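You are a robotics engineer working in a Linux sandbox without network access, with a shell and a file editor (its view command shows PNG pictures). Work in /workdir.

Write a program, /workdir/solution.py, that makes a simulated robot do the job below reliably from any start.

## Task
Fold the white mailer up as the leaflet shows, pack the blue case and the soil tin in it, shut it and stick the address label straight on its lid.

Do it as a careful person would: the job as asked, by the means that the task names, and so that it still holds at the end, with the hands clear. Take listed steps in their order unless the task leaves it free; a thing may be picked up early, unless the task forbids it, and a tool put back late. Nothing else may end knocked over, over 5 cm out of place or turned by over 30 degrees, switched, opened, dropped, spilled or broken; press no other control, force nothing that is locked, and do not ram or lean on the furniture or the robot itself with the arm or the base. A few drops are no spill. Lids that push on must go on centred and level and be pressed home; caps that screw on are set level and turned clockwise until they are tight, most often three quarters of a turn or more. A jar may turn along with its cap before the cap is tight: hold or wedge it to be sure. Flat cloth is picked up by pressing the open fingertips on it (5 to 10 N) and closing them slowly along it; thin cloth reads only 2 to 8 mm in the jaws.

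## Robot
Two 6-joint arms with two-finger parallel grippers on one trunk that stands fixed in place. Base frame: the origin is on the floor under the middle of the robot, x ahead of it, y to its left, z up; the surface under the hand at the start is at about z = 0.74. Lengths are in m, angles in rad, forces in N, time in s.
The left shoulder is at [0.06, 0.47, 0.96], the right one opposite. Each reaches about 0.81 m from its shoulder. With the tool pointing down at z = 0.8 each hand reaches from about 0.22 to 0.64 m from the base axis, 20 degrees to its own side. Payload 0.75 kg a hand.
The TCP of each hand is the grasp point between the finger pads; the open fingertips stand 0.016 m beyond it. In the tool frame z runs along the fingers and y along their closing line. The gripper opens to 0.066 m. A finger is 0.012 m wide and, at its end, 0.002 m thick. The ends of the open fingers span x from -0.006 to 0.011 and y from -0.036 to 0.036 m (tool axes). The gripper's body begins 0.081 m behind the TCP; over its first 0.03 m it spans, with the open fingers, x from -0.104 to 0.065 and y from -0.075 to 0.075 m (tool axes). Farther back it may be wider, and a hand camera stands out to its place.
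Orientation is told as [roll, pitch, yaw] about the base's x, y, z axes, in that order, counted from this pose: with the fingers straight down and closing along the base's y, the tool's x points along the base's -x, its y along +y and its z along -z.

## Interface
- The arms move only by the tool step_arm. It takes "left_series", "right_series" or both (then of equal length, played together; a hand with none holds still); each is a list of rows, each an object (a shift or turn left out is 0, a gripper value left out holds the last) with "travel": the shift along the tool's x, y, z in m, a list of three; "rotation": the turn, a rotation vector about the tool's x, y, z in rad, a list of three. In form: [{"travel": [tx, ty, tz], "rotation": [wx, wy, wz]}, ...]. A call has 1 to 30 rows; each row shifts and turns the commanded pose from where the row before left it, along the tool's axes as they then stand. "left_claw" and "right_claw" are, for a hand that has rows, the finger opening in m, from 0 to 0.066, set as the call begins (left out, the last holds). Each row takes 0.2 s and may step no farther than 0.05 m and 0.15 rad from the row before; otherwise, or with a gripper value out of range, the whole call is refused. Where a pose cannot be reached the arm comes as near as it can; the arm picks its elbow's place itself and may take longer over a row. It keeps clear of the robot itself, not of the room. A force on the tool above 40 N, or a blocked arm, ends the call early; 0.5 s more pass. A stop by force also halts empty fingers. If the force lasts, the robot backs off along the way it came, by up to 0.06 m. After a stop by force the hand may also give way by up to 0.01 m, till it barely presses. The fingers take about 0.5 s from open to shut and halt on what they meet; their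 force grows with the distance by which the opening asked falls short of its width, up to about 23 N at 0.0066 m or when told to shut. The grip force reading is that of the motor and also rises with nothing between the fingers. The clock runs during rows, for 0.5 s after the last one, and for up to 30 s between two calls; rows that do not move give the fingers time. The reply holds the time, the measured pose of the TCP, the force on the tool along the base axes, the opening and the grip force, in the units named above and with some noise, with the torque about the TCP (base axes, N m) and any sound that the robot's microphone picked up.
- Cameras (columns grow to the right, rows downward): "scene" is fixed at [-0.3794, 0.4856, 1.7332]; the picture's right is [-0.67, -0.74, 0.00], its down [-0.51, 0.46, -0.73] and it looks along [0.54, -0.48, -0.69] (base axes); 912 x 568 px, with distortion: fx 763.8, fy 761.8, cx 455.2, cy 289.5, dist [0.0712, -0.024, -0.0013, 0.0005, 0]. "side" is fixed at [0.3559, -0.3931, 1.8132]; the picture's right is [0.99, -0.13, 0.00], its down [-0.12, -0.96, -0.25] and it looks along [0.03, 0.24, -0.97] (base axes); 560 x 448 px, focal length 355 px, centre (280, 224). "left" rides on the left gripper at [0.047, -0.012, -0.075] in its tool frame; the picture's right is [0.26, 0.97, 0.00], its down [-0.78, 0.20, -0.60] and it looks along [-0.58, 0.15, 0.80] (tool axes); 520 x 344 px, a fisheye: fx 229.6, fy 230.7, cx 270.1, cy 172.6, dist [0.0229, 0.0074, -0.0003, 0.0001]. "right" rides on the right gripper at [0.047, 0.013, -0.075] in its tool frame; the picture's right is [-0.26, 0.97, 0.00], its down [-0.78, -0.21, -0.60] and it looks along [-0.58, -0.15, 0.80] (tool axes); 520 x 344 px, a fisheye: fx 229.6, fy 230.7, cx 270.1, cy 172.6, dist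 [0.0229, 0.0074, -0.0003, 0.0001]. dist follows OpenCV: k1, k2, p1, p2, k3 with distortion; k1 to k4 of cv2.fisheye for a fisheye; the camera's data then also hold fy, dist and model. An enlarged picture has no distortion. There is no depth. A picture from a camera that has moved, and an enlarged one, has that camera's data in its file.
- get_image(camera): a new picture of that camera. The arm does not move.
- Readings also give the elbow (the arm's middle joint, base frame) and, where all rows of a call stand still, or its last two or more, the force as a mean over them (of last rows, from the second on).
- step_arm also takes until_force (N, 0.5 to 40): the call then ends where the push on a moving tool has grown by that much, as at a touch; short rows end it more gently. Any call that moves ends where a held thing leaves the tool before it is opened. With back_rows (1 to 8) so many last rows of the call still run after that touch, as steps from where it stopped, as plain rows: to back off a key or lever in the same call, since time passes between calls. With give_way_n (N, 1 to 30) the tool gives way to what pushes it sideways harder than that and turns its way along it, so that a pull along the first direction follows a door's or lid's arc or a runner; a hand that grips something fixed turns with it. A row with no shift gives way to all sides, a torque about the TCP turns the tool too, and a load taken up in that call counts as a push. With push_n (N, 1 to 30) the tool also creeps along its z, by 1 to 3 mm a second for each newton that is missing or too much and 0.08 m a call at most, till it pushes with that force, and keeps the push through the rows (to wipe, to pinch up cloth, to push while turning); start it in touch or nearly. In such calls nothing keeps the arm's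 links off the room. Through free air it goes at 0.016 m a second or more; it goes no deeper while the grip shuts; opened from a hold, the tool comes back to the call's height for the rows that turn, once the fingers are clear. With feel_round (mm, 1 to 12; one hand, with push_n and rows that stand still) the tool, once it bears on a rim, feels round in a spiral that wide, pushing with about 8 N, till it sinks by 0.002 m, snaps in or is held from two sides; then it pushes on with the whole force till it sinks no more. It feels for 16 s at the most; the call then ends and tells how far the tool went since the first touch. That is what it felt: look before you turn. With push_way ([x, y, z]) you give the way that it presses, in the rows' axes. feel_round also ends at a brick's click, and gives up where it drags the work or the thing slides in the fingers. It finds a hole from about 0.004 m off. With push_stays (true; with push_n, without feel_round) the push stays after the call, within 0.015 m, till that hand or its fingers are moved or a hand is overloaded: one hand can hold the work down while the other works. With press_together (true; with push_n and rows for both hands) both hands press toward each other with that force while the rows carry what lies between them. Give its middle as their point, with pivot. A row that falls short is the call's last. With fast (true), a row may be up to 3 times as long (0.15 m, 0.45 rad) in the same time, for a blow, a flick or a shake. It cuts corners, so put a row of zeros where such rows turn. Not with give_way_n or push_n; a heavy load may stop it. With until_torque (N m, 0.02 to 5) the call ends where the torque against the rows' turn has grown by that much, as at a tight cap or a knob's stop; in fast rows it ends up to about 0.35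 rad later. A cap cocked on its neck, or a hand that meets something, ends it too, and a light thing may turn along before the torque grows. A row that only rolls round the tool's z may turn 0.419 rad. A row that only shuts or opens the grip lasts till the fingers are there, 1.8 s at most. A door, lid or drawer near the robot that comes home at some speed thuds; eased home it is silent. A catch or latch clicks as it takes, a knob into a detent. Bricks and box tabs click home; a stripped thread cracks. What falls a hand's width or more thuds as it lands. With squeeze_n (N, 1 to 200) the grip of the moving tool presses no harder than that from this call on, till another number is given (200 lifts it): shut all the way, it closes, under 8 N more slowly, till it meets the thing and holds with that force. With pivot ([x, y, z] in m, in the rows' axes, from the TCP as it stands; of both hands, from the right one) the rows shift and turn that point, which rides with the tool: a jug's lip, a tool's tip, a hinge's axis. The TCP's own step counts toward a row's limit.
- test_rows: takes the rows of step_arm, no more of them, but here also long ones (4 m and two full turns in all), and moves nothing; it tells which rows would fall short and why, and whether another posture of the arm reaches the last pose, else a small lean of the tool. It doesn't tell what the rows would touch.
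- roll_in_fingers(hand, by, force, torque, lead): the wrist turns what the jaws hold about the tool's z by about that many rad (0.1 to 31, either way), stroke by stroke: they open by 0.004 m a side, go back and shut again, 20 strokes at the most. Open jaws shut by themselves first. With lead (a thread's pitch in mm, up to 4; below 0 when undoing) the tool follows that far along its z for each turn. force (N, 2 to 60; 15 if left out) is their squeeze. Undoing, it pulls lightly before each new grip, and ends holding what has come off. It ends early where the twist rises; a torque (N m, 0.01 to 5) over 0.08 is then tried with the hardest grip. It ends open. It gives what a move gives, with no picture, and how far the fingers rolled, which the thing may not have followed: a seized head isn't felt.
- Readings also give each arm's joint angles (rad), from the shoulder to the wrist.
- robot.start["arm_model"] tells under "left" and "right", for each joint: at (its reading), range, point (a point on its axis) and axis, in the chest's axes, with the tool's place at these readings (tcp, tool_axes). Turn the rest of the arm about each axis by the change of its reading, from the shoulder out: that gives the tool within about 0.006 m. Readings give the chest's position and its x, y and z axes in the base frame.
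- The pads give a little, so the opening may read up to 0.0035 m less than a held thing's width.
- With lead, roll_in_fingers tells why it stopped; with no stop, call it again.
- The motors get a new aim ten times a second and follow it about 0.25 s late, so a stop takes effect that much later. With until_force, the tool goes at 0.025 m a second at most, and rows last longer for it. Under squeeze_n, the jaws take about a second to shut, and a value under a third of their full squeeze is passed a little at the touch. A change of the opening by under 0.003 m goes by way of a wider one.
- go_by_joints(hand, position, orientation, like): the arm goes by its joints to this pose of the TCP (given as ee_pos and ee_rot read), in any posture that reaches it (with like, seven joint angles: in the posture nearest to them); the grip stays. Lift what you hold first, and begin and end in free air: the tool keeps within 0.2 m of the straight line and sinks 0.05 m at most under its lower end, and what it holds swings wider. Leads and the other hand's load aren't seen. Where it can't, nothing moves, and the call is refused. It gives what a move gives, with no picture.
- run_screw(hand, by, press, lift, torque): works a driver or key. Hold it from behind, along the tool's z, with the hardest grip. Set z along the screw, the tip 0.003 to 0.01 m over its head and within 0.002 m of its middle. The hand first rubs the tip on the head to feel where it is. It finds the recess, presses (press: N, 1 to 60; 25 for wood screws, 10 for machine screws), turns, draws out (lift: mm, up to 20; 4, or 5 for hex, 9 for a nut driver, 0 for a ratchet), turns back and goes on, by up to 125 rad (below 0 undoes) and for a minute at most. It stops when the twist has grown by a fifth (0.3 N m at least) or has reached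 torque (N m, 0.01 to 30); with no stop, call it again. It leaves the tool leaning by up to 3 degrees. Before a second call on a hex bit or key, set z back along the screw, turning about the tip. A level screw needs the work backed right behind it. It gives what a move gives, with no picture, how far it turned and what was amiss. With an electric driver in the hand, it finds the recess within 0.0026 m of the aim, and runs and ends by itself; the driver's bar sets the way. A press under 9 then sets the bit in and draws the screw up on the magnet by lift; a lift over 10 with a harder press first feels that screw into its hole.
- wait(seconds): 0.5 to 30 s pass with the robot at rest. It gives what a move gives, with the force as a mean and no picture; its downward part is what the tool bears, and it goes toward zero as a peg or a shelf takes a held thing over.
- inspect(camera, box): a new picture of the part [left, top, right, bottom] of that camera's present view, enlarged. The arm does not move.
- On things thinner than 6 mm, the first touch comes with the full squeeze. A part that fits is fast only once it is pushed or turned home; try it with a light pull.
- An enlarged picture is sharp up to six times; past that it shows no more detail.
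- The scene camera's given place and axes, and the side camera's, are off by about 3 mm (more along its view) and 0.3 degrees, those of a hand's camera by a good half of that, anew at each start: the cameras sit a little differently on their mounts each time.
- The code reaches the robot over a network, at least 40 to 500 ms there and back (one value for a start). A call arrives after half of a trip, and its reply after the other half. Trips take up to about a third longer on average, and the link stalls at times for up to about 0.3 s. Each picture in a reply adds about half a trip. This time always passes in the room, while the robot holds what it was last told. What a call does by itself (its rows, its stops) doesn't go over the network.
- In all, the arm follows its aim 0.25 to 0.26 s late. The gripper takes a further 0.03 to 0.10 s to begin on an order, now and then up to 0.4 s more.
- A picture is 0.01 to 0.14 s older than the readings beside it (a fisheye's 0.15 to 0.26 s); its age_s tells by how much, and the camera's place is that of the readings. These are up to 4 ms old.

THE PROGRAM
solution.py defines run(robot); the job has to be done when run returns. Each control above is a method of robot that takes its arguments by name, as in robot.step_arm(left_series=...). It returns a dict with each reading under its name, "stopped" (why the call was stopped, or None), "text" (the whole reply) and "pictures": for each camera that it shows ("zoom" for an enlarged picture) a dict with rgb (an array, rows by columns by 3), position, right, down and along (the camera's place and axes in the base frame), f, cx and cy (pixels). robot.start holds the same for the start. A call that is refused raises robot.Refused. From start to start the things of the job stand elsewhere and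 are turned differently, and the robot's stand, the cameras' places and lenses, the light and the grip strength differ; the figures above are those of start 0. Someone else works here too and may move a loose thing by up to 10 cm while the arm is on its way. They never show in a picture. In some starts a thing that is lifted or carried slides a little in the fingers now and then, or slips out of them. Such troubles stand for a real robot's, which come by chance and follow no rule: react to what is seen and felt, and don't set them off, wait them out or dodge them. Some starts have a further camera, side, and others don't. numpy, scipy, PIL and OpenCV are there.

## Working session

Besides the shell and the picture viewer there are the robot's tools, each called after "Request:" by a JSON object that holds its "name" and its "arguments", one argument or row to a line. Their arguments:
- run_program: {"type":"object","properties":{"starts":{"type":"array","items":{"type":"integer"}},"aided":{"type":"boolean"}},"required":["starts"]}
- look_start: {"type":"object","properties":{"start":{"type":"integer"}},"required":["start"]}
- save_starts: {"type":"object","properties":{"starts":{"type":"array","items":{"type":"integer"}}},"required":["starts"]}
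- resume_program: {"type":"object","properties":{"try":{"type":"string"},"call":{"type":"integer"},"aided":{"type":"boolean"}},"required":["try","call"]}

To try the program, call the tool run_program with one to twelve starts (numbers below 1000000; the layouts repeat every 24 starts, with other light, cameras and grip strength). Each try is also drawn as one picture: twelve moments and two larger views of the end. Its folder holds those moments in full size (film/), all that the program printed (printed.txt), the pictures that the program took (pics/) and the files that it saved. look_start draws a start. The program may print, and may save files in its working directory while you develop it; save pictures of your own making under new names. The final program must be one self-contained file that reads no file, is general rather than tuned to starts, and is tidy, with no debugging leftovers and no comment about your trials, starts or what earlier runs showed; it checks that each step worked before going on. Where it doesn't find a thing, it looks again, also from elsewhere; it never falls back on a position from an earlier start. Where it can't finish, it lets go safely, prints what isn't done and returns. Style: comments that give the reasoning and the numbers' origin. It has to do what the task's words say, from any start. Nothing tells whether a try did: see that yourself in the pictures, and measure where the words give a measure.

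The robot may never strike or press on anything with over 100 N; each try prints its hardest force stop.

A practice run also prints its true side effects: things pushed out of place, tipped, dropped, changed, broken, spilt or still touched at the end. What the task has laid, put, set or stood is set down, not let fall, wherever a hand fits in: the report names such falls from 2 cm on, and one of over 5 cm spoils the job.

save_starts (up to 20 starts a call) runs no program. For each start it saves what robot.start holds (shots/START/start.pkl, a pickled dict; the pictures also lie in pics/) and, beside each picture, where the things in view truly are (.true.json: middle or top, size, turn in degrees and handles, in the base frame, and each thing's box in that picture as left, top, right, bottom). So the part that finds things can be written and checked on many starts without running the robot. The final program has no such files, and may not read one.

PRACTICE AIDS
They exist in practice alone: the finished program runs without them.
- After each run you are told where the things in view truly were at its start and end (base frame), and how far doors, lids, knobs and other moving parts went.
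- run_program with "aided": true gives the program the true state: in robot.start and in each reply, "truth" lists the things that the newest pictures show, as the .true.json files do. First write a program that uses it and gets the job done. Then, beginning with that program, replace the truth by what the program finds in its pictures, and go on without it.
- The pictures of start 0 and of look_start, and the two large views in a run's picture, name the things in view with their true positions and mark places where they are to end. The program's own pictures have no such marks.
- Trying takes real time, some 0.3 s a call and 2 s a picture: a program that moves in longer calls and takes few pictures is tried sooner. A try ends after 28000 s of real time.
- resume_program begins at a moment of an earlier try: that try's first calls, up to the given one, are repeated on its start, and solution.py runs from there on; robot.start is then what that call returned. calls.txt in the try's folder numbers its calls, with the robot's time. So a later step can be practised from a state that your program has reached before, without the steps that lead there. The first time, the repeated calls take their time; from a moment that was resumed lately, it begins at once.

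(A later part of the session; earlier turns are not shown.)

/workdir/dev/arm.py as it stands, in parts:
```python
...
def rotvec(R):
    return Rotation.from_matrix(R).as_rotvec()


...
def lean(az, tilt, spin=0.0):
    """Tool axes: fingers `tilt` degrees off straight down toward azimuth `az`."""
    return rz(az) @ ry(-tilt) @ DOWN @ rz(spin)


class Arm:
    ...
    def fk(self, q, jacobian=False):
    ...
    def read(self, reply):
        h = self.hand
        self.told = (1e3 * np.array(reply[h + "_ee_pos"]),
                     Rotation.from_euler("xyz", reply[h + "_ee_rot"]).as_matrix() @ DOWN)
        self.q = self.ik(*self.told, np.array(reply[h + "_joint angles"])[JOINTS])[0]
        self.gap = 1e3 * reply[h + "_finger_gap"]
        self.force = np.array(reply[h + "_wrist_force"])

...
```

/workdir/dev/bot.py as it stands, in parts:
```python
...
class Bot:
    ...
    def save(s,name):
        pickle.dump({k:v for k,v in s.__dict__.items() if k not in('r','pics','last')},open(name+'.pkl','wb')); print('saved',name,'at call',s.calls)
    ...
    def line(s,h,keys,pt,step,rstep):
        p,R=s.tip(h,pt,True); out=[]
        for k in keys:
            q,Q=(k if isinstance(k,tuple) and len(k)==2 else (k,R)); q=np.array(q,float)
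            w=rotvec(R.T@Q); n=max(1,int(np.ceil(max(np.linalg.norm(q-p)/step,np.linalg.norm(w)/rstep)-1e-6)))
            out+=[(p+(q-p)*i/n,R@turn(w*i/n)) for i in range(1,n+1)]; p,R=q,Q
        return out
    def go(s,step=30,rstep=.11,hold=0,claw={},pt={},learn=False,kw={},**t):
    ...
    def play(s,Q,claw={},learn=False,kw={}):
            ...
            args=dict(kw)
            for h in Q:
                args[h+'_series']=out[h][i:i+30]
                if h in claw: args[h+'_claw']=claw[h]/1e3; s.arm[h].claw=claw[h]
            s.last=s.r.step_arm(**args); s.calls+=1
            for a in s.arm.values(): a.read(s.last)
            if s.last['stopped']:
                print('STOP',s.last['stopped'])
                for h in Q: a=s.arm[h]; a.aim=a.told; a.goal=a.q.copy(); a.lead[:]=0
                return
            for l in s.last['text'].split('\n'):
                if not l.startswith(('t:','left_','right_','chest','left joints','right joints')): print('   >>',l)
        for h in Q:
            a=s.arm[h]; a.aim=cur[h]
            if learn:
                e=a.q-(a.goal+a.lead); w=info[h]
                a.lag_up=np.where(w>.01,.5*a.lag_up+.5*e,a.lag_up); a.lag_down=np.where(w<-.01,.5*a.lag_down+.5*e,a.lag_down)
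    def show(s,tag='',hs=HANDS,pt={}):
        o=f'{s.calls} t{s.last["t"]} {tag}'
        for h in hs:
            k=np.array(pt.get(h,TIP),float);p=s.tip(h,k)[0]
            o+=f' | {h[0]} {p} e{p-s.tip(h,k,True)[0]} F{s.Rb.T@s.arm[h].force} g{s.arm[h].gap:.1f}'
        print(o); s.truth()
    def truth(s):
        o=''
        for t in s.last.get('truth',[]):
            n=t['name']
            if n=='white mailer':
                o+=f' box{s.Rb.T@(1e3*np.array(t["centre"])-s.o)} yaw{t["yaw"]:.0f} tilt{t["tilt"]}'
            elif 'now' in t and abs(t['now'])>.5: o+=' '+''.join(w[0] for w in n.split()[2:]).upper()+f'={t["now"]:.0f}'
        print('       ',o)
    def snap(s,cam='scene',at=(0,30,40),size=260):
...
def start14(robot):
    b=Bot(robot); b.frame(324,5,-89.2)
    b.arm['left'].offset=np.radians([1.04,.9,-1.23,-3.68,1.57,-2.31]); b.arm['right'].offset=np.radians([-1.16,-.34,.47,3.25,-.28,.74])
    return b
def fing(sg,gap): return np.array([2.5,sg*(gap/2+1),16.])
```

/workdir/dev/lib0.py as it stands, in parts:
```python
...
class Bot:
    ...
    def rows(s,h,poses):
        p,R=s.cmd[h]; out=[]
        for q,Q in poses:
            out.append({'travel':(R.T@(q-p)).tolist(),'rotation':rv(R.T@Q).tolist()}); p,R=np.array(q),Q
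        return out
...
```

```bash
cd /workdir; cat $(ls -d runs/* | tail -1)/printed.txt
```

```text
[[ 0.2 -0.7  0.7]
 [-1.  -0.1  0.1]
 [-0.  -0.7 -0.7]]
1 t3.5  | l [-237.5   -0.1   81.4] e[ 2.5 -0.1  1.4] F[ 0.3 -0.2  1.2] g29.9 | r [49.8  1.1 59.8] e[-0.1  1.1 -0.2] F[ 2.8 -2.1  1.3] g40.0
         box[0. 0. 1.] yaw-89 tilt0
STOP stopped in row 5 (left hand): the force on the tool passed its limit at 57 N (the readings are from after the stop); the commanded pose is now the measured one
2 t5.1  | l [-229.5    5.1   50.8] e[0. 0. 0.] F[0.6 1.4 4.2] g29.9 | r [51.9 -1.1 23.6] e[0. 0. 0.] F[-0.7  1.6 -2.3] g40.0
         box[0. 0. 1.] yaw-89 tilt0
STOP stopped in row 2 (left hand): the force on the tool passed its limit at 53 N (the readings are from after the stop); the commanded pose is now the measured one
3 t6.2 z | l [-228.2    8.1   52.1] e[0. 0. 0.] F[-1.3 -2.6  5. ] g29.9 | r [51.5 -0.5 22. ] e[0. 0. 0.] F[-2.4  1.3 -1.4] g40.0
         box[0. 0. 1.] yaw-89 tilt0
STOP stopped in row 2 (left hand): the force on the tool passed its limit at 60 N (the readings are from after the stop); the commanded pose is now the measured one
4 t7.3 z | l [-228.     9.7   53.8] e[0. 0. 0.] F[-0.8 -2.1  6.8] g29.9 | r [51.7 -0.2 16.7] e[0. 0. 0.] F[-1.6  1.5 -2.1] g40.0
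         box[0. 0. 1.] yaw-89 tilt0
STOP stopped in row 2 (left hand): the force on the tool passed its limit at 60 N (the readings are from after the stop); the commanded pose is now the measured one
5 t8.4 z | l [-227.1   12.4   55.9] e[0. 0. 0.] F[-2.8 -2.4  7.7] g29.9 | r [53.1 -2.  12.2] e[0. 0. 0.] F[-0.5  0.1 -1.3] g40.0
         box[0. 0. 1.] yaw-89 tilt0
STOP stopped in row 2 (left hand): the force on the tool passed its limit at 50 N (the readings are from after the stop); the commanded pose is now the measured one
6 t9.4 z | l [-226.2   12.4   57.9] e[0. 0. 0.] F[-3.5 -4.6 10.2] g29.9 | r [52.  -1.2  9.1] e[0. 0. 0.] F[-1.6  1.4 -2.3] g40.0
         box[0. 0. 1.] yaw-89 tilt0
STOP stopped in row 2 (left hand): the force on the tool passed its limit at 52 N (the readings are from after the stop); the commanded pose is now the measured one
7 t10.5 z | l [-225.8   14.3   59.9] e[0. 0. 0.] F[-2.7 -3.2  9.2] g29.9 | r [51.1 -0.4  9.5] e[0. 0. 0.] F[-1.3  0.1 -1. ] g40.0
         box[0. 0. 1.] yaw-89 tilt0
STOP stopped in row 2 (left hand): the force on the tool passed its limit at 53 N (the readings are from after the stop); the commanded pose is now the measured one
8 t11.5 z | l [-225.1   16.2   61.8] e[0. 0. 0.] F[-2.2 -4.4  7. ] g29.9 | r [50.2 -0.1  6.5] e[0. 0. 0.] F[-1.1  0.8  1.9] g39.8
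         box[-1.  0.  1.] yaw-89 tilt0
STOP stopped in row 3 (left hand): the force on the tool passed its limit at 57 N (the readings are from after the stop); the commanded pose is now the measured one
saved s1 at call 9
STOP stopped in row 2 (left hand): the force on the tool passed its limit at 65 N (the readings are from after the stop); the commanded pose is now the measured one
10 t13.6 x | l [-224.5   17.9   65.6] e[0. 0. 0.] F[1.4 0.6 5.1] g29.9
         box[-1.  0.  1.] yaw-89 tilt0
STOP stopped in row 2 (left hand): the force on the tool passed its limit at 58 N (the readings are from after the stop); the commanded pose is now the measured one
11 t14.6 x | l [-224.2   21.6   68.1] e[0. 0. 0.] F[-1.3 -2.9  6.2] g29.9
         box[-1.  0.  1.] yaw-89 tilt0
STOP stopped in row 2 (left hand): the force on the tool passed its limit at 51 N (the readings are from after the stop); the commanded pose is now the measured one
12 t15.8 x | l [-224.    22.6   70.2] e[0. 0. 0.] F[-3.  -3.1  7.6] g29.9
         box[-1.  0.  1.] yaw-89 tilt0
STOP stopped in row 2 (left hand): the force on the tool passed its limit at 65 N (the readings are from after the stop); the commanded pose is now the measured one
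13 t16.8 x | l [-223.4   23.8   73. ] e[0. 0. 0.] F[-0.  -2.1  6. ] g29.9
         box[-1.  0.  1.] yaw-89 tilt0
STOP stopped in row 2 (left hand): the force on the tool passed its limit at 58 N (the readings are from after the stop); the commanded pose is now the measured one
14 t17.8 x | l [-222.9   25.9   75.4] e[0. 0. 0.] F[ 1.  -0.6  5.2] g29.9
         box[-1.  0.  1.] yaw-89 tilt0
STOP stopped in row 2 (left hand): the force on the tool passed its limit at 63 N (the readings are from after the stop); the commanded pose is now the measured one
15 t18.8 x | l [-222.1   27.8   78.1] e[0. 0. 0.] F[ 0.8 -0.2  5.2] g29.9
         box[-1.  0.  1.] yaw-89 tilt0
STOP stopped in row 2 (left hand): the force on the tool passed its limit at 63 N (the readings are from after the stop); the commanded pose is now the measured one
16 t19.8 x | l [-221.3   30.    81.2] e[0. 0. 0.] F[ 1.4 -0.   5.5] g29.9
         box[-1.  0.  1.] yaw-89 tilt0
STOP stopped in row 2 (left hand): the force on the tool passed its limit at 58 N (the readings are from after the stop); the commanded pose is now the measured one
17 t20.8 x | l [-220.7   31.1   83.7] e[0. 0. 0.] F[1.9 0.6 3.2] g29.9
         box[-1.  0.  1.] yaw-89 tilt0
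STOP stopped in row 2 (left hand): the force on the tool passed its limit at 48 N (the readings are from after the stop); the commanded pose is now the measured one
20 t22.2 up | l [-219.7   32.4   86.7] e[0. 0. 0.] F[ 1.9 -0.5  1.3] g29.9
         box[-1.  0.  1.] yaw-89 tilt0
STOP stopped in row 2 (left hand): the force on the tool passed its limit at 48 N (the readings are from after the stop); the commanded pose is now the measured one
21 t23.2 up | l [-218.4   35.    89.1] e[0. 0. 0.] F[ 0.2 -0.5  3. ] g29.9
         box[-1.  0.  1.] yaw-89 tilt0
STOP stopped in row 2 (left hand): the force on the tool passed its limit at 48 N (the readings are from after the stop); the commanded pose is now the measured one
22 t24.2 up | l [-218.2   35.9   92. ] e[0. 0. 0.] F[-0.6 -0.4  4.5] g29.9
         box[-1.  0.  1.] yaw-89 tilt0
STOP stopped in row 2 (left hand): the force on the tool passed its limit at 48 N (the readings are from after the stop); the commanded pose is now the measured one
23 t25.3 up | l [-218.    35.9   94.3] e[0. 0. 0.] F[ 1.3 -0.7  3.6] g29.9
         box[-1.  0.  1.] yaw-89 tilt0
```

View /workdir/snap.png

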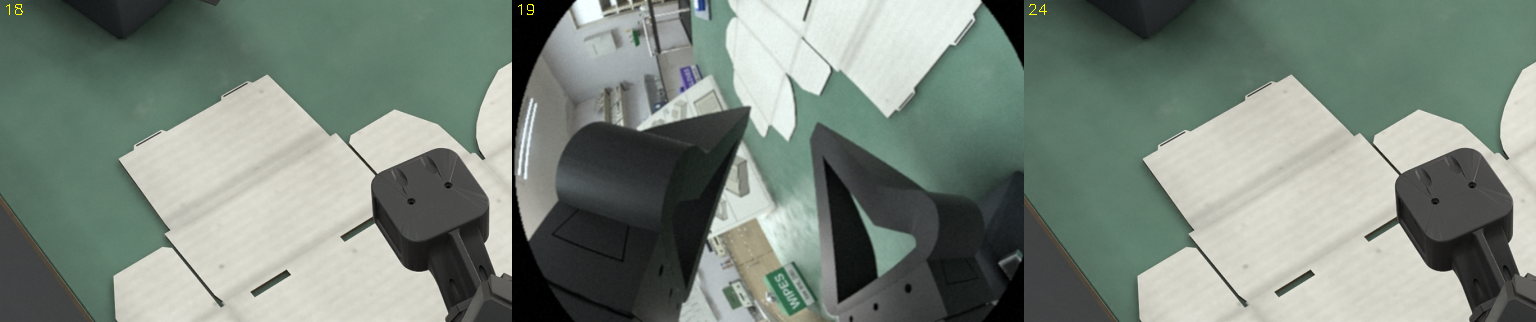

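```bash
cd /workdir; python3 - <<'EOF'
s=open('dev/bot.py').read()
s=s.replace("""a.lead[:]=0
                return""","""a.lead[:]=0
                if 'until_force' not in kw: s.show('stopped'); raise SystemExit
                return""")
s=s.replace("print(o); s.truth()","print(o+' ||'+s.truth())").replace("print('       ',o)","return o")
open('dev/bot.py','w').write(s)
EOF
cat > solution.py <<'EOF'
import sys; sys.path.insert(0,'/workdir/dev')
from bot import *
def run(robot):
    b=start14(robot)
    RR=lean(170,42,90); RL=lean(10,15,0)
    lo=fing(1 if RR[2,1]<0 else -1,30); pt={'right':lo}
    b.go(right=((240,0,80),RR),left=((-40,0,60),RL),pt=pt,claw={'right':30,'left':40},learn=True); b.show('',pt=pt)
    b.go(right=(230,0,15),left=(-40,0,15),pt=pt,step=15,learn=True); b.show('',pt=pt)
    for z in(4,1,-2,-4):
        b.go(right=(230,0,z),left=(-40,0,z),pt=pt); b.show('z',pt=pt)
    b.go(right=(226,0,-1),pt=pt); b.save('s1')
    for x in range(222,200,-3):
        b.go(right=(x,0,-1),pt=pt); b.show('x',['right'],pt=pt)
    b.snap(at=(150,0,20),size=150); b.snap('right')
    for z in(3,7,12,20):
        b.go(right=(x,0,z),pt=pt); b.show('up',['right'],pt=pt)
    b.snap('side',at=(150,0,20),size=150)
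EOF
```

```text
(no output)
```

Request:
{"name": "run_program", "arguments": {
  "starts": [14],
  "aided": true
}}

```text
start 14: the program ran to its end; ended at 20 s after 22 calls; force stops 0; side effects: post box is still touched; post box right inner is still touched; picture: runs/009_start14/film.png
truly, at the start (base frame, m): white mailer middle [0.324, 0.005, 0.741], turned -89.0 degrees; blue case middle [0.468, -0.297, 0.757], turned 19.0 degrees; white mailer inside top [0.328, 0.005, 0.743], turned -89.0 degrees; soil tin middle [0.494, -0.37, 0.757], turned 19.0 degrees; address label middle [0.312, 0.359, 0.815], turned -76.0 degrees; white mailer left outer wall middle [0.322, 0.127, 0.741], turned to -0.0 degrees (shut 90.0, open 0.0); white mailer left back ear middle [0.409, 0.122, 0.741], turned to 0.0 degrees (shut 90.0, open 0.0); white mailer back wall middle [0.412, 0.006, 0.741], turned to -0.0 degrees (shut 90.0, open 0.0); white mailer left wall top middle [0.322, 0.16, 0.741], turned to 0.0 degrees (shut 90.0, open 0.0); white mailer left front ear middle [0.235, 0.12, 0.741], turned to -0.0 degrees (shut 90.0, open 0.0); white mailer front wall middle [0.236, 0.003, 0.741], turned to 0.0 degrees (shut 90.0, open 0.0); white mailer left inner wall middle [0.321, 0.191, 0.741], turned to 0.0 degrees (shut 90.0, open 0.0); white mailer left lid wing middle [0.498, 0.111, 0.741], turned to 0.0 degrees (shut 90.0, open 0.0); white mailer lid middle [0.498, 0.007, 0.741], turned to -0.0 degrees (shut 90.0, open 0.0); white mailer right outer wall middle [0.325, -0.118, 0.741], turned to -0.0 degrees (shut 90.0, open 0.0); white mailer right back ear middle [0.412, -0.11, 0.741], turned to 0.0 degrees (shut 90.0, open 0.0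)
truly, at the end (base frame, m): white mailer middle [0.33, 0.008, 0.741], turned -88.0 degrees; blue case middle [0.468, -0.297, 0.757], turned 19.0 degrees; white mailer inside top [0.334, 0.009, 0.743], turned -88.0 degrees; soil tin middle [0.494, -0.37, 0.757], turned 19.0 degrees; address label middle [0.312, 0.359, 0.815], turned -76.0 degrees; white mailer right inner wall middle [0.337, -0.177, 0.749], turned to 7.1 degrees (shut 90.0, open 0.0); white mailer right wall top middle [0.335, -0.146, 0.742], turned to 6.8 degrees (shut 90.0, open 0.0); white mailer left outer wall middle [0.325, 0.131, 0.742], turned to 0.2 degrees (shut 90.0, open 0.0); white mailer back wall middle [0.418, 0.012, 0.741], turned to 0.0 degrees (shut 90.0, open 0.0); white mailer right outer wall middle [0.334, -0.114, 0.741], turned to -0.0 degrees (shut 90.0, open 0.0); white mailer front wall middle [0.242, 0.005, 0.742], turned to 0.1 degrees (shut 90.0, open 0.0); white mailer left back ear middle [0.412, 0.128, 0.742], turned to 0.0 degrees (shut 90.0, open 0.0); white mailer left wall top middle [0.324, 0.163, 0.742], turned to -0.0 degrees (shut 90.0, open 0.0); white mailer left front ear middle [0.239, 0.121, 0.742], turned to 0.0 degrees (shut 90.0, open 0.0); white mailer right back ear middle [0.421, -0.104, 0.742], turned to 0.1 degrees (shut 90.0, open 0.0); white mailer right front ear middle [0.247, -0.111, 0.742], turned to -0.0 degrees (shut 90.0, open 0.0)
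truly, parts that move: white mailer left outer wall turns from 90 (shut) to 0 (open) degrees: -0 at the start, -0 to 0.2 on the way, 0.2 at the end; white mailer left back ear turns from 90 (shut) to 0 (open) degrees: 0 at the start, 0 to 0 on the way, 0 at the end; white mailer back wall turns from 90 (shut) to 0 (open) degrees: -0 at the start, -0 to -0 on the way, 0 at the end; white mailer left wall top turns from 90 (shut) to 0 (open) degrees: 0 at the start, 0 to 0 on the way, -0 at the end; white mailer left front ear turns from 90 (shut) to 0 (open) degrees: -0 at the start, -0 to -0 on the way, 0 at the end; white mailer front wall turns from 90 (shut) to 0 (open) degrees: 0 at the start, 0 to 0.1 on the way, 0.1 at the end; white mailer left inner wall turns from 90 (shut) to 0 (open) degrees: 0 at the start, 0 to 0 on the way, 0 at the end; white mailer left lid wing turns from 90 (shut) to 0 (open) degrees: 0 at the start, 0 to 0 on the way, 0 at the end
1 t3.2  | l [-39.6  -0.1  62.1] e[ 0.4 -0.1  2.1] F[ 0.6 -0.6  1.1] g40.0 | r [238.6   1.2  81. ] e[-1.4  1.2  1. ] F[-1.2  0.9  1.2] g29.9 || box[0. 0. 1.] yaw-89 tilt0
2 t4.9  | l [-39.5   0.1  16.4] e[0.5 0.1 1.4] F[0.7 0.9 1.2] g40.0 | r [226.7   4.   17.9] e[-3.3  4.   2.9] F[ 0.1 -1.   1.6] g29.9 || box[0. 0. 1.] yaw-89 tilt0
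3 t5.9 z | l [-39.3   0.2   5. ] e[0.7 0.2 1. ] F[-0.3  0.3  4.6] g39.8 | r [229.8  -0.1   3.5] e[-0.2 -0.1 -0.5] F[-1.6  0.8  1.2] g29.9 || box[ 1. -0.  1.] yaw-89 tilt0
4 t6.8 z | l [-39.1   0.3   4.8] e[0.9 0.3 3.8] F[-1.3 -1.   6.8] g40.0 | r [230.   -0.1   1.2] e[ 0.  -0.1  0.2] F[ 3.3 -0.2  6.6] g29.9 || box[ 1. -0.  1.] yaw-89 tilt0
5 t7.8 z | l [-38.2   1.1   4.7] e[1.8 1.1 6.7] F[-4.  -3.1 15.7] g40.3 | r [229.    1.8   0.7] e[-1.   1.8  2.7] F[ 7.3 -6.9 12. ] g29.6 || box[ 2. -0.  1.] yaw-89 tilt0
6 t8.7 z | l [-35.8   2.5   4.9] e[4.2 2.5 8.9] F[-6.4 -4.1 11.3] g40.0 | r [228.5   2.8   0.6] e[-1.5  2.8  4.7] F[ 5.5 -2.2 15.4] g28.9 || box[4.  1.9 1. ] yaw-89 tilt0
saved s1 at call 7
8 t10.5 x | r [227.1   4.6   0.8] e[5.1 4.6 1.8] F[15.5 -9.5 21.7] g29.4 || box[4.  1.9 1. ] yaw-89 tilt0
9 t11.3 x | r [225.7   6.4   0.8] e[6.7 6.4 1.8] F[14.1 -8.4 18.8] g29.4 || box[4.  1.9 1. ] yaw-89 tilt0
10 t12.2 x | r [223.3   8.3   0.8] e[7.3 8.3 1.8] F[14.4 -6.7 19.9] g29.4 || box[4.  1.9 1. ] yaw-89 tilt0
11 t13.0 x | r [221.7  12.    1.1] e[ 8.7 12.   2.1] F[11.  -2.6 10.5] g30.2 || box[4.  2.9 1. ] yaw-89 tilt0
12 t14.0 x | r [221.6  12.8   1. ] e[11.6 12.8  2. ] F[ 9.1  2.1 13. ] g29.6 || box[4.  2.9 1. ] yaw-89 tilt0
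13 t14.8 x | r [220.6  14.2   0.8] e[13.6 14.2  1.8] F[16.1 -4.5 16.3] g29.9 || box[3.1 4.  1. ] yaw-89 tilt0
14 t15.6 x | r [218.9  15.1   0.9] e[14.9 15.1  1.9] F[17.6 -4.7 18.5] g29.9 || box[1.1 4.  1. ] yaw-88 tilt0
15 t16.5 x | r [216.8  16.5   1.1] e[15.8 16.5  2.1] F[17.2 -4.3 17.2] g30.2 || box[-0.9  5.   1. ] yaw-88 tilt0
18 t17.7 up | r [215.   12.6   1.2] e[14.  12.6 -1.8] F[11.4  2.6  1.2] g30.9 || box[-2.9  5.   1. ] yaw-88 tilt0
19 t18.5 up | r [214.9   6.5   1.6] e[13.9  6.5 -5.4] F[ 8.4  2.2 -3. ] g31.2 || box[-2.9  5.   1. ] yaw-88 tilt0
20 t19.3 up | r [214.5   7.3   6.8] e[13.5  7.3 -5.2] F[11.6 -1.2 -2.1] g31.5 || box[-2.9  5.   1. ] yaw-88 tilt0 RIW=2 RWT=1
21 t20.1 up | r [212.    8.7  16.7] e[11.   8.7 -3.3] F[ 9.4 -0.4 -1. ] g30.9 || box[-2.9  6.   1. ] yaw-88 tilt0 RIW=7 RWT=7
```

View /workdir/snap.png

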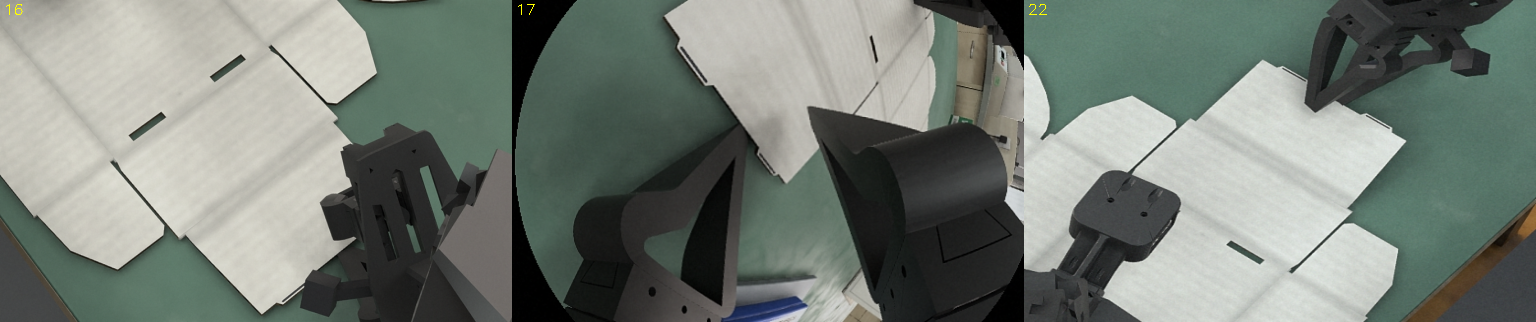

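```bash
cd /workdir
python3 - <<'EOF'
s=open('/workdir/dev/bot.py').read()
s=s.replace("""            a=s.arm[h]; a.aim=cur[h]
""","""            a=s.arm[h]; a.aim=cur[h]
            Jm=a.fk(a.q,True)[2]
            open('/workdir/dev/klog.txt','a').write(' '.join(map(str,np.r_[a.goal+a.lead-a.q,Jm.T@np.r_[a.force/1e3,np.array(s.last[h+'_torque'])/200]]))+'\\n')
""")
open('/workdir/dev/bot.py','w').write(s)
EOF
cat > solution.py <<'EOF'
import sys; sys.path.insert(0,'/workdir/dev')
from bot import *
def arc(c,u,r,a0,a1,n=None):
    n=n or int(abs(a1-a0)/12)+1
    return [np.array(c)+r*(np.cos(a)*np.array(u)+np.sin(a)*np.array([0,0,1])) for a in np.radians(np.linspace(a0,a1,n+1))[1:]]
def run(robot):
    b=start14(robot); R=['right']
    RR=lean(180,35,0); RL=lean(20,15,0)
    b.go(right=((170,-85,80),RR),left=((-50,20,60),RL),claw={'right':0,'left':40},learn=True)
    b.go(right=(156,-85,12),left=(-50,20,12),step=15,learn=True)
    b.go(right=(154,-85,3.5),left=(-50,20,1),step=4); b.show('')
    b.save('s1')
    b.go(right=(146,-85,3.5),step=4); b.show('in',R)
    b.go(right=(144,-85,12),step=4); b.show('up',R)
    b.go(right=(132,-85,16),step=4); b.show('under',R)
    for x in(110,95,85,75,65):
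        b.go(right=(x,-85,25),step=8); b.show('ear',R)
        b.go(right=(x+30,-85,25),step=15); b.show('back',R)
    b.last=robot.wait(seconds=5); b.calls+=1; b.show('wait',R)
    b.snap('side',at=(100,-50,20),size=150)
EOF
```

```text
(no output)
```

Request:
{"name": "run_program", "arguments": {
  "starts": [14],
  "aided": true
}}

```text
start 14: the program ran to its end; ended at 30 s after 18 calls; force stops 0; side effects: none; picture: runs/010_start14/film.png
truly, at the start (base frame, m): white mailer middle [0.324, 0.005, 0.741], turned -89.0 degrees; blue case middle [0.468, -0.297, 0.757], turned 19.0 degrees; white mailer inside top [0.328, 0.005, 0.743], turned -89.0 degrees; soil tin middle [0.494, -0.37, 0.757], turned 19.0 degrees; address label middle [0.312, 0.359, 0.815], turned -76.0 degrees; white mailer left outer wall middle [0.322, 0.127, 0.741], turned to -0.0 degrees (shut 90.0, open 0.0); white mailer left back ear middle [0.409, 0.122, 0.741], turned to 0.0 degrees (shut 90.0, open 0.0); white mailer back wall middle [0.412, 0.006, 0.741], turned to -0.0 degrees (shut 90.0, open 0.0); white mailer left wall top middle [0.322, 0.16, 0.741], turned to 0.0 degrees (shut 90.0, open 0.0); white mailer left front ear middle [0.235, 0.12, 0.741], turned to -0.0 degrees (shut 90.0, open 0.0); white mailer front wall middle [0.236, 0.003, 0.741], turned to 0.0 degrees (shut 90.0, open 0.0); white mailer left inner wall middle [0.321, 0.191, 0.741], turned to 0.0 degrees (shut 90.0, open 0.0); white mailer left lid wing middle [0.498, 0.111, 0.741], turned to 0.0 degrees (shut 90.0, open 0.0); white mailer lid middle [0.498, 0.007, 0.741], turned to -0.0 degrees (shut 90.0, open 0.0); white mailer right outer wall middle [0.325, -0.118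, 0.741], turned to -0.0 degrees (shut 90.0, open 0.0); white mailer right back ear middle [0.412, -0.11, 0.741], turned to 0.0 degrees (shut 90.0, open 0.0)
truly, at the end (base frame, m): white mailer middle [0.324, 0.005, 0.741], turned -89.0 degrees; blue case middle [0.468, -0.297, 0.757], turned 19.0 degrees; white mailer inside top [0.328, 0.005, 0.743], turned -89.0 degrees; soil tin middle [0.494, -0.37, 0.757], turned 19.0 degrees; address label middle [0.312, 0.359, 0.815], turned -76.0 degrees; white mailer left outer wall middle [0.322, 0.127, 0.741], turned to -0.0 degrees (shut 90.0, open 0.0); white mailer right front ear middle [0.239, -0.113, 0.741], turned to -0.0 degrees (shut 90.0, open 0.0); white mailer back wall middle [0.412, 0.006, 0.741], turned to -0.0 degrees (shut 90.0, open 0.0); white mailer left back ear middle [0.409, 0.122, 0.741], turned to 0.0 degrees (shut 90.0, open 0.0); white mailer left wall top middle [0.322, 0.16, 0.741], turned to 0.0 degrees (shut 90.0, open 0.0); white mailer right outer wall middle [0.325, -0.118, 0.741], turned to -0.0 degrees (shut 90.0, open 0.0); white mailer front wall middle [0.236, 0.003, 0.741], turned to 0.0 degrees (shut 90.0, open 0.0); white mailer right wall top middle [0.326, -0.15, 0.741], turned to 0.0 degrees (shut 90.0, open 0.0); white mailer left front ear middle [0.235, 0.12, 0.741], turned to -0.0 degrees (shut 90.0, open 0.0); white mailer left inner wall middle [0.321, 0.191, 0.741], turned to 0.0 degrees (shut 90.0, open 0.0); white mailer right inner wall middle [0.326, -0.182, 0.741], turned to 0.0 degrees (shut 90.0, open 0.0)
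truly, parts that move: white mailer left outer wall turns from 90 (shut) to 0 (open) degrees: -0 at the start, -0 to -0 on the way, -0 at the end; white mailer left back ear turns from 90 (shut) to 0 (open) degrees: 0 at the start, 0 to 0 on the way, 0 at the end; white mailer back wall turns from 90 (shut) to 0 (open) degrees: -0 at the start, -0 to -0 on the way, -0 at the end; white mailer left wall top turns from 90 (shut) to 0 (open) degrees: 0 at the start, 0 to 0 on the way, 0 at the end; white mailer left front ear turns from 90 (shut) to 0 (open) degrees: -0 at the start, -0 to -0 on the way, -0 at the end; white mailer front wall turns from 90 (shut) to 0 (open) degrees: 0 at the start, 0 to 0 on the way, 0 at the end; white mailer left inner wall turns from 90 (shut) to 0 (open) degrees: 0 at the start, 0 to 0 on the way, 0 at the end; white mailer left lid wing turns from 90 (shut) to 0 (open) degrees: 0 at the start, 0 to 0 on the way, 0 at the end
   >> right hand out of reach, approached as far as the arm can: row 4 (row 4: the arm would meet the robot's body; short by 0.007 m and 0.0 rad)
   >> right hand out of reach, approached as far as the arm can: row 1 (row 1: the arm would meet the robot's body; short by 0.014 m and 0.0 rad)
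3 t6.1  | l [-49.2  20.1  13. ] e[ 0.8  0.1 12. ] F[ 1.  -0.2  0.7] g40.0 | r [157.7 -80.4  32.9] e[ 3.7  4.6 29.4] F[ 1.  -1.1  1.9] g0.0 || box[0. 0. 1.] yaw-89 tilt0
saved s1 at call 3
4 t7.3 in | r [156.4 -87.4  30.4] e[10.4 -2.4 26.9] F[ 1.7 -0.9  0.3] g0.0 || box[0. 0. 1.] yaw-89 tilt0
5 t8.6 up | r [145.3 -80.4  54.5] e[ 1.3  4.6 42.5] F[ 0.   0.3 -2.2] g0.0 || box[0. 0. 1.] yaw-89 tilt0
6 t10.0 under | r [135.5 -81.2  57.8] e[ 3.5  3.8 41.8] F[-0.4  0.1 -1.7] g0.0 || box[0. 0. 1.] yaw-89 tilt0
7 t11.2 ear | r [114.  -80.7  66.8] e[ 4.   4.3 41.8] F[ 0.3  0.3 -1.6] g0.0 || box[0. 0. 1.] yaw-89 tilt0
8 t12.2 back | r [143.3 -78.   69.9] e[ 3.3  7.  44.9] F[-1.3  1.3 -1. ] g0.0 || box[0. 0. 1.] yaw-89 tilt0
9 t14.1 ear | r [106.1 -86.3  48.4] e[11.1 -1.3 23.4] F[ 2.2 -0.7  0.8] g0.0 || box[0. 0. 1.] yaw-89 tilt0
10 t15.1 back | r [129.5 -76.4  67.3] e[ 4.5  8.6 42.3] F[-3.   1.  -1.1] g0.0 || box[0. 0. 1.] yaw-89 tilt0
11 t16.9 ear | r [ 95.9 -85.6  48.1] e[10.9 -0.6 23.1] F[ 2.1 -1.   0.8] g0.0 || box[0. 0. 1.] yaw-89 tilt0
12 t18.0 back | r [119.  -76.5  67.7] e[ 4.   8.5 42.7] F[-2.7  1.2 -1.1] g0.0 || box[0. 0. 1.] yaw-89 tilt0
13 t19.8 ear | r [ 86.9 -86.8  47.7] e[11.9 -1.8 22.7] F[ 2.1 -0.5  1. ] g0.0 || box[0. 0. 1.] yaw-89 tilt0
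14 t20.8 back | r [107.6 -78.6  67.6] e[ 2.6  6.4 42.6] F[-2.   0.7 -1.2] g0.0 || box[0. 0. 1.] yaw-89 tilt0
15 t22.7 ear | r [ 76.9 -87.3  47.7] e[11.9 -2.3 22.7] F[ 1.6 -2.1  0.9] g0.0 || box[0. 0. 1.] yaw-89 tilt0
16 t23.8 back | r [ 99.7 -79.3  66.7] e[ 4.7  5.7 41.7] F[-2.8  1.1 -1.4] g0.0 || box[0. 0. 1.] yaw-89 tilt0
17 t29.4 wait | r [ 99.7 -79.3  66.7] e[ 4.7  5.7 41.7] F[-2.8  1.1 -1.4] g0.0 || box[0. 0. 1.] yaw-89 tilt0
```

```bash
cd /workdir; rm dev/klog.txt; python3 - <<'EOF'
s=open('/workdir/dev/bot.py').read()
s=s.replace("""print('   >>',l)
""","""print('   >>',l)
                if 'out of reach' in l: s.show('short'); raise SystemExit
""")
s+='''
def arc(c,u,r,a0,a1,n=None):
    n=n or int(abs(a1-a0)/12)+1
    return [np.array(c)+r*(np.cos(a)*np.array(u)+np.sin(a)*np.array([0,0,1])) for a in np.radians(np.linspace(a0,a1,n+1))[1:]]
'''
open('/workdir/dev/bot.py','w').write(s)
EOF
cat > solution.py <<'EOF'
import sys; sys.path.insert(0,'/workdir/dev')
from bot import *
def run(robot):
    b=start14(robot); R=['right']
    RR=lean(180,35,0); RL=lean(20,15,0)
    b.go(right=((170,85,80),RR),left=((-50,20,60),RL),claw={'right':0,'left':40},learn=True)
    a=b.arm['right']
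    def test(keys):
        p,R=a.aim; rows=[]
        for q,Q in keys:
            rows.append({'travel':(R.T@(np.array(q)-p)/1e3).tolist(),'rotation':rotvec(R.T@Q).tolist()}); p,R=np.array(q),Q
        b.calls+=1
        return robot.test_rows(right_series=rows)
    for z,Q in((760,lean(90,0,0)),(760,lean(90,0,-90)),(800,lean(90,0,0)),(830,lean(90,0,0))):
        r=test([((300,-150,z),Q),((100,-150,z),Q)]); print(z,r['text'][:200])
    for x,Q in((100,lean(90,0,0)),):
        r=test([((300,-150,900),Q),((x,-150,900),Q),((x,-150,750),Q)]); print(x,r['text'][:200],r.keys())
    b.go(right=(156,85,12),left=(-50,20,12),step=15,learn=True)
    b.go(right=(154,85,3.5),left=(-50,20,1),step=4); b.show('')
    b.save('s1')
    b.go(right=(146,85,3.5),step=4); b.show('in',R)
    b.go(right=(144,85,12),step=4); b.show('up',R)
    b.go(right=(132,85,16),step=4); b.show('under',R)
    for x in(110,95,85,75,65):
        b.go(right=(x,85,25),step=8); b.show('ear',R)
        b.go(right=(x+30,85,25),step=15); b.show('back',R)
    b.last=robot.wait(seconds=5); b.calls+=1; b.show('wait',R)
    b.snap('side',at=(100,50,20),size=150)
EOF
```

```text
(no output)
```

Request:
{"name": "run_program", "arguments": {
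  "starts": [14],
  "aided": true
}}

```text
start 14: the program ran to its end; ended at 31 s after 23 calls; force stops 0; side effects: post box is still touched; picture: runs/011_start14/film.png
truly, at the start (base frame, m): white mailer middle [0.324, 0.005, 0.741], turned -89.0 degrees; blue case middle [0.468, -0.297, 0.757], turned 19.0 degrees; white mailer inside top [0.328, 0.005, 0.743], turned -89.0 degrees; soil tin middle [0.494, -0.37, 0.757], turned 19.0 degrees; address label middle [0.312, 0.359, 0.815], turned -76.0 degrees; white mailer left outer wall middle [0.322, 0.127, 0.741], turned to -0.0 degrees (shut 90.0, open 0.0); white mailer left back ear middle [0.409, 0.122, 0.741], turned to 0.0 degrees (shut 90.0, open 0.0); white mailer back wall middle [0.412, 0.006, 0.741], turned to -0.0 degrees (shut 90.0, open 0.0); white mailer left wall top middle [0.322, 0.16, 0.741], turned to 0.0 degrees (shut 90.0, open 0.0); white mailer left front ear middle [0.235, 0.12, 0.741], turned to -0.0 degrees (shut 90.0, open 0.0); white mailer front wall middle [0.236, 0.003, 0.741], turned to 0.0 degrees (shut 90.0, open 0.0); white mailer left inner wall middle [0.321, 0.191, 0.741], turned to 0.0 degrees (shut 90.0, open 0.0); white mailer left lid wing middle [0.498, 0.111, 0.741], turned to 0.0 degrees (shut 90.0, open 0.0); white mailer lid middle [0.498, 0.007, 0.741], turned to -0.0 degrees (shut 90.0, open 0.0); white mailer right outer wall middle [0.325, -0.118, 0.741], turned to -0.0 degrees (shut 90.0, open 0.0); white mailer right back ear middle [0.412, -0.11, 0.741], turned to 0.0 degrees (shut 90.0, open 0.0)
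truly, at the end (base frame, m): white mailer middle [0.324, 0.004, 0.741], turned -89.0 degrees; blue case middle [0.468, -0.297, 0.757], turned 19.0 degrees; white mailer inside top [0.328, 0.004, 0.743], turned -89.0 degrees; soil tin middle [0.494, -0.37, 0.757], turned 19.0 degrees; address label middle [0.312, 0.359, 0.815], turned -76.0 degrees; white mailer right back ear middle [0.413, -0.111, 0.742], turned to 0.0 degrees (shut 90.0, open 0.0); white mailer left outer wall middle [0.323, 0.126, 0.741], turned to 0.0 degrees (shut 90.0, open 0.0); white mailer back wall middle [0.413, 0.005, 0.741], turned to 0.0 degrees (shut 90.0, open 0.0); white mailer right outer wall middle [0.326, -0.119, 0.741], turned to 0.0 degrees (shut 90.0, open 0.0); white mailer left back ear middle [0.409, 0.121, 0.742], turned to 0.0 degrees (shut 90.0, open 0.0); white mailer right lid wing middle [0.502, -0.097, 0.742], turned to 0.0 degrees (shut 90.0, open 0.0); white mailer right wall top middle [0.327, -0.151, 0.742], turned to -0.0 degrees (shut 90.0, open 0.0); white mailer left wall top middle [0.322, 0.159, 0.742], turned to -0.0 degrees (shut 90.0, open 0.0); white mailer front wall middle [0.237, 0.002, 0.742], turned to 0.0 degrees (shut 90.0, open 0.0); white mailer right inner wall middle [0.327, -0.183, 0.742], turned to -0.0 degrees (shut 90.0, open 0.0); white mailer left front ear middle [0.236, 0.118, 0.742], turned to 0.0 degrees (shut 90.0, open 0.0)
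truly, parts that move: white mailer left outer wall turns from 90 (shut) to 0 (open) degrees: -0 at the start, -0 to -0 on the way, 0 at the end; white mailer left back ear turns from 90 (shut) to 0 (open) degrees: 0 at the start, 0 to 0 on the way, 0 at the end; white mailer back wall turns from 90 (shut) to 0 (open) degrees: -0 at the start, -0 to -0 on the way, 0 at the end; white mailer left wall top turns from 90 (shut) to 0 (open) degrees: 0 at the start, 0 to 0 on the way, -0 at the end; white mailer left front ear turns from 90 (shut) to 0 (open) degrees: -0 at the start, -0 to -0 on the way, 0 at the end; white mailer front wall turns from 90 (shut) to 0 (open) degrees: 0 at the start, 0 to 0 on the way, 0 at the end; white mailer left inner wall turns from 90 (shut) to 0 (open) degrees: 0 at the start, 0 to 0 on the way, 0 at the end; white mailer left lid wing turns from 90 (shut) to 0 (open) degrees: 0 at the start, 0 to 0 on the way, 0 at the end
sture reaches the last pose from here)
760 right hand would fall short: row 2 (row 2: the arm would meet the robot's body; short by 0.1 m and 0.0 rad; no clear posture reaches the last pose from here)
800 right hand would fall short: row 2 (row 2: the arm would meet the robot's body; short by 0.096 m and 0.0 rad; no clear posture reaches the last pose from here)
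830 right hand would fall short: row 2 (row 2: the arm would meet the robot's body; short by 0.083 m and 0.0 rad; no clear posture reaches the last pose from here)
100 right hand would fall short: row 3 (row 3: the arm would meet the robot's body; short by 0.101 m and 0.0 rad; no clear posture reaches the last pose from here) dict_keys(['stopped', 'text', 'right hand would fall short', 'truth', 'pictures'])
8 t7.3  | l [-49.4  20.7   4.7] e[0.6 0.7 3.7] F[-3.2 -2.9  9.5] g40.0 | r [152.6  85.7   4.6] e[-1.4  0.7  1.1] F[ 2.1 -3.2  4.3] g0.0 || box[ 1. -0.  1.] yaw-89 tilt0
saved s1 at call 8
9 t8.3 in | r [149.2  87.9   4.5] e[3.2 2.9 1. ] F[ 4.2 -2.3  5.2] g0.0 || box[ 1. -0.  1.] yaw-89 tilt0
10 t9.6 up | r [144.9  84.6   9. ] e[ 0.9 -0.4 -3. ] F[ 1.2  0.5 -1.9] g0.0 || box[ 1. -0.  1.] yaw-89 tilt0
11 t11.0 under | r [133.6  84.2  13.3] e[ 1.6 -0.8 -2.7] F[ 1.5 -0.9  0.4] g0.0 || box[ 1. -0.  1.] yaw-89 tilt0
12 t12.2 ear | r [111.4  85.3  23.7] e[ 1.4  0.3 -1.3] F[ 1.6 -2.5  1.5] g0.0 || box[ 1. -0.  1.] yaw-89 tilt0
13 t13.2 back | r [139.2  85.6  24.2] e[-0.8  0.6 -0.8] F[-1.3  2.6 -1.4] g0.0 || box[ 1. -0.  1.] yaw-89 tilt0
14 t15.1 ear | r [96.4 84.7 23.4] e[ 1.4 -0.3 -1.6] F[ 1.7 -2.6  1.4] g0.0 || box[ 1. -0.  1.] yaw-89 tilt0
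15 t16.1 back | r [125.7  86.4  21.5] e[ 0.7  1.4 -3.5] F[-2.3  2.3 -2.7] g0.0 || box[ 1. -0.  1.] yaw-89 tilt0
16 t17.9 ear | r [86.1 85.2 23.6] e[ 1.1  0.2 -1.4] F[ 2.1 -1.2  0.6] g0.0 || box[ 1. -0.  1.] yaw-89 tilt0
17 t19.0 back | r [116.7  87.4  22.4] e[ 1.7  2.4 -2.6] F[-1.4  2.6 -2.1] g0.0 || box[ 1. -0.  1.] yaw-89 tilt0
18 t20.8 ear | r [77.5 85.7 22.6] e[ 2.5  0.7 -2.4] F[ 2.1 -2.   2.4] g0.0 || box[ 1. -0.  1.] yaw-89 tilt0
19 t21.9 back | r [105.3  85.8  21.2] e[ 0.3  0.8 -3.8] F[-2.6  3.4 -1.9] g0.0 || box[ 1. -0.  1.] yaw-89 tilt0
20 t23.7 ear | r [67.7 85.6 22.9] e[ 2.7  0.6 -2.1] F[ 2.7 -2.9  0.8] g0.0 || box[ 1. -0.  1.] yaw-89 tilt0
21 t24.7 back | r [96.8 85.1 20.4] e[ 1.8  0.1 -4.6] F[-1.6  3.3 -1.6] g0.0 || box[ 1. -0.  1.] yaw-89 tilt0
22 t30.3 wait | r [96.8 85.1 20.4] e[ 1.8  0.1 -4.6] F[-1.6  3.3 -1.6] g0.0 || box[ 1. -0.  1.] yaw-89 tilt0
```

```bash
cd /workdir; head -3 runs/011_start14/printed.txt | cut -c1-150; cat > /tmp/a.py <<'EOF'
import numpy as np
D=np.loadtxt('/workdir/dev/klog.txt')
for j in range(6): 
    e=D[:,j];t=D[:,6+j]; print(j,(e@t)/(e@e),np.corrcoef(e,t)[0,1])
EOF
python3 /tmp/a.py
cat > solution.py <<'EOF'
import sys; sys.path.insert(0,'/workdir/dev')
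from bot import *
def run(robot):
    b=start14(robot); R=['right']
    RR=lean(180,35,90); RL=lean(20,15,0)
    lo=fing(1 if RR[2,1]<0 else -1,40); pt={'right':lo}
    b.go(right=((170,85,80),RR),left=((-50,20,60),RL),claw={'right':40,'left':40},learn=True,pt=pt)
    b.go(right=(156,85,12),left=(-50,20,12),step=15,learn=True,pt=pt)
    b.go(right=(151,85,1.8),left=(-50,20,2),step=4,pt=pt); b.show('',pt=pt)
    b.save('s1')
    b.go(right=(144,85,2),step=4,pt=pt); b.show('in',R,pt)
    b.go(right=(142,85,12),step=4,pt=pt); b.show('up',R,pt)
    b.go(right=(136,85,12),step=4,pt=pt); b.show('under',R,pt)
    b.go(right=(125,85,12),step=4,pt=pt); b.show('under',R,pt)
    b.snap('side',at=(100,50,20),size=150)
    b.go(right=(155,85,12),step=15,pt=pt); b.show('back',R,pt)
    b.go(right=(155,85,6),step=15,claw={'right':0}); b.show('back',R)
    b.save('s2')
    for x in(110,95,85,75,65):
        b.go(right=[(130,85,8),(x,85,25)],step=8); b.show('ear',R)
        b.go(right=(x+35,85,20),step=15); b.show('back',R)
    b.last=robot.wait(seconds=5); b.calls+=1; b.show('wait',R)
    b.snap('side',at=(100,50,20),size=150)
EOF
```

```text
760 right hand would fall short: row 2 (row 2: the arm would meet the robot's body; short by 0.135 m and 0.0 rad; no clear posture reaches the last po
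760 right hand would fall short: row 2 (row 2: the arm would meet the robot's body; short by 0.1 m and 0.0 rad; no clear posture reaches the last pose
800 right hand would fall short: row 2 (row 2: the arm would meet the robot's body; short by 0.096 m and 0.0 rad; no clear posture reaches the last po
0 -13.784083786014918 -0.16522788682152817
1 -48.519865255439115 -0.6639756054470616
2 -81.25165728073137 -0.9182377767082082
3 -2.481517349279035 0.15031142118216043
4 -42.91916540300442 -0.4403991663424098
5 -1.1657994109245544 -0.5596722222134428
```

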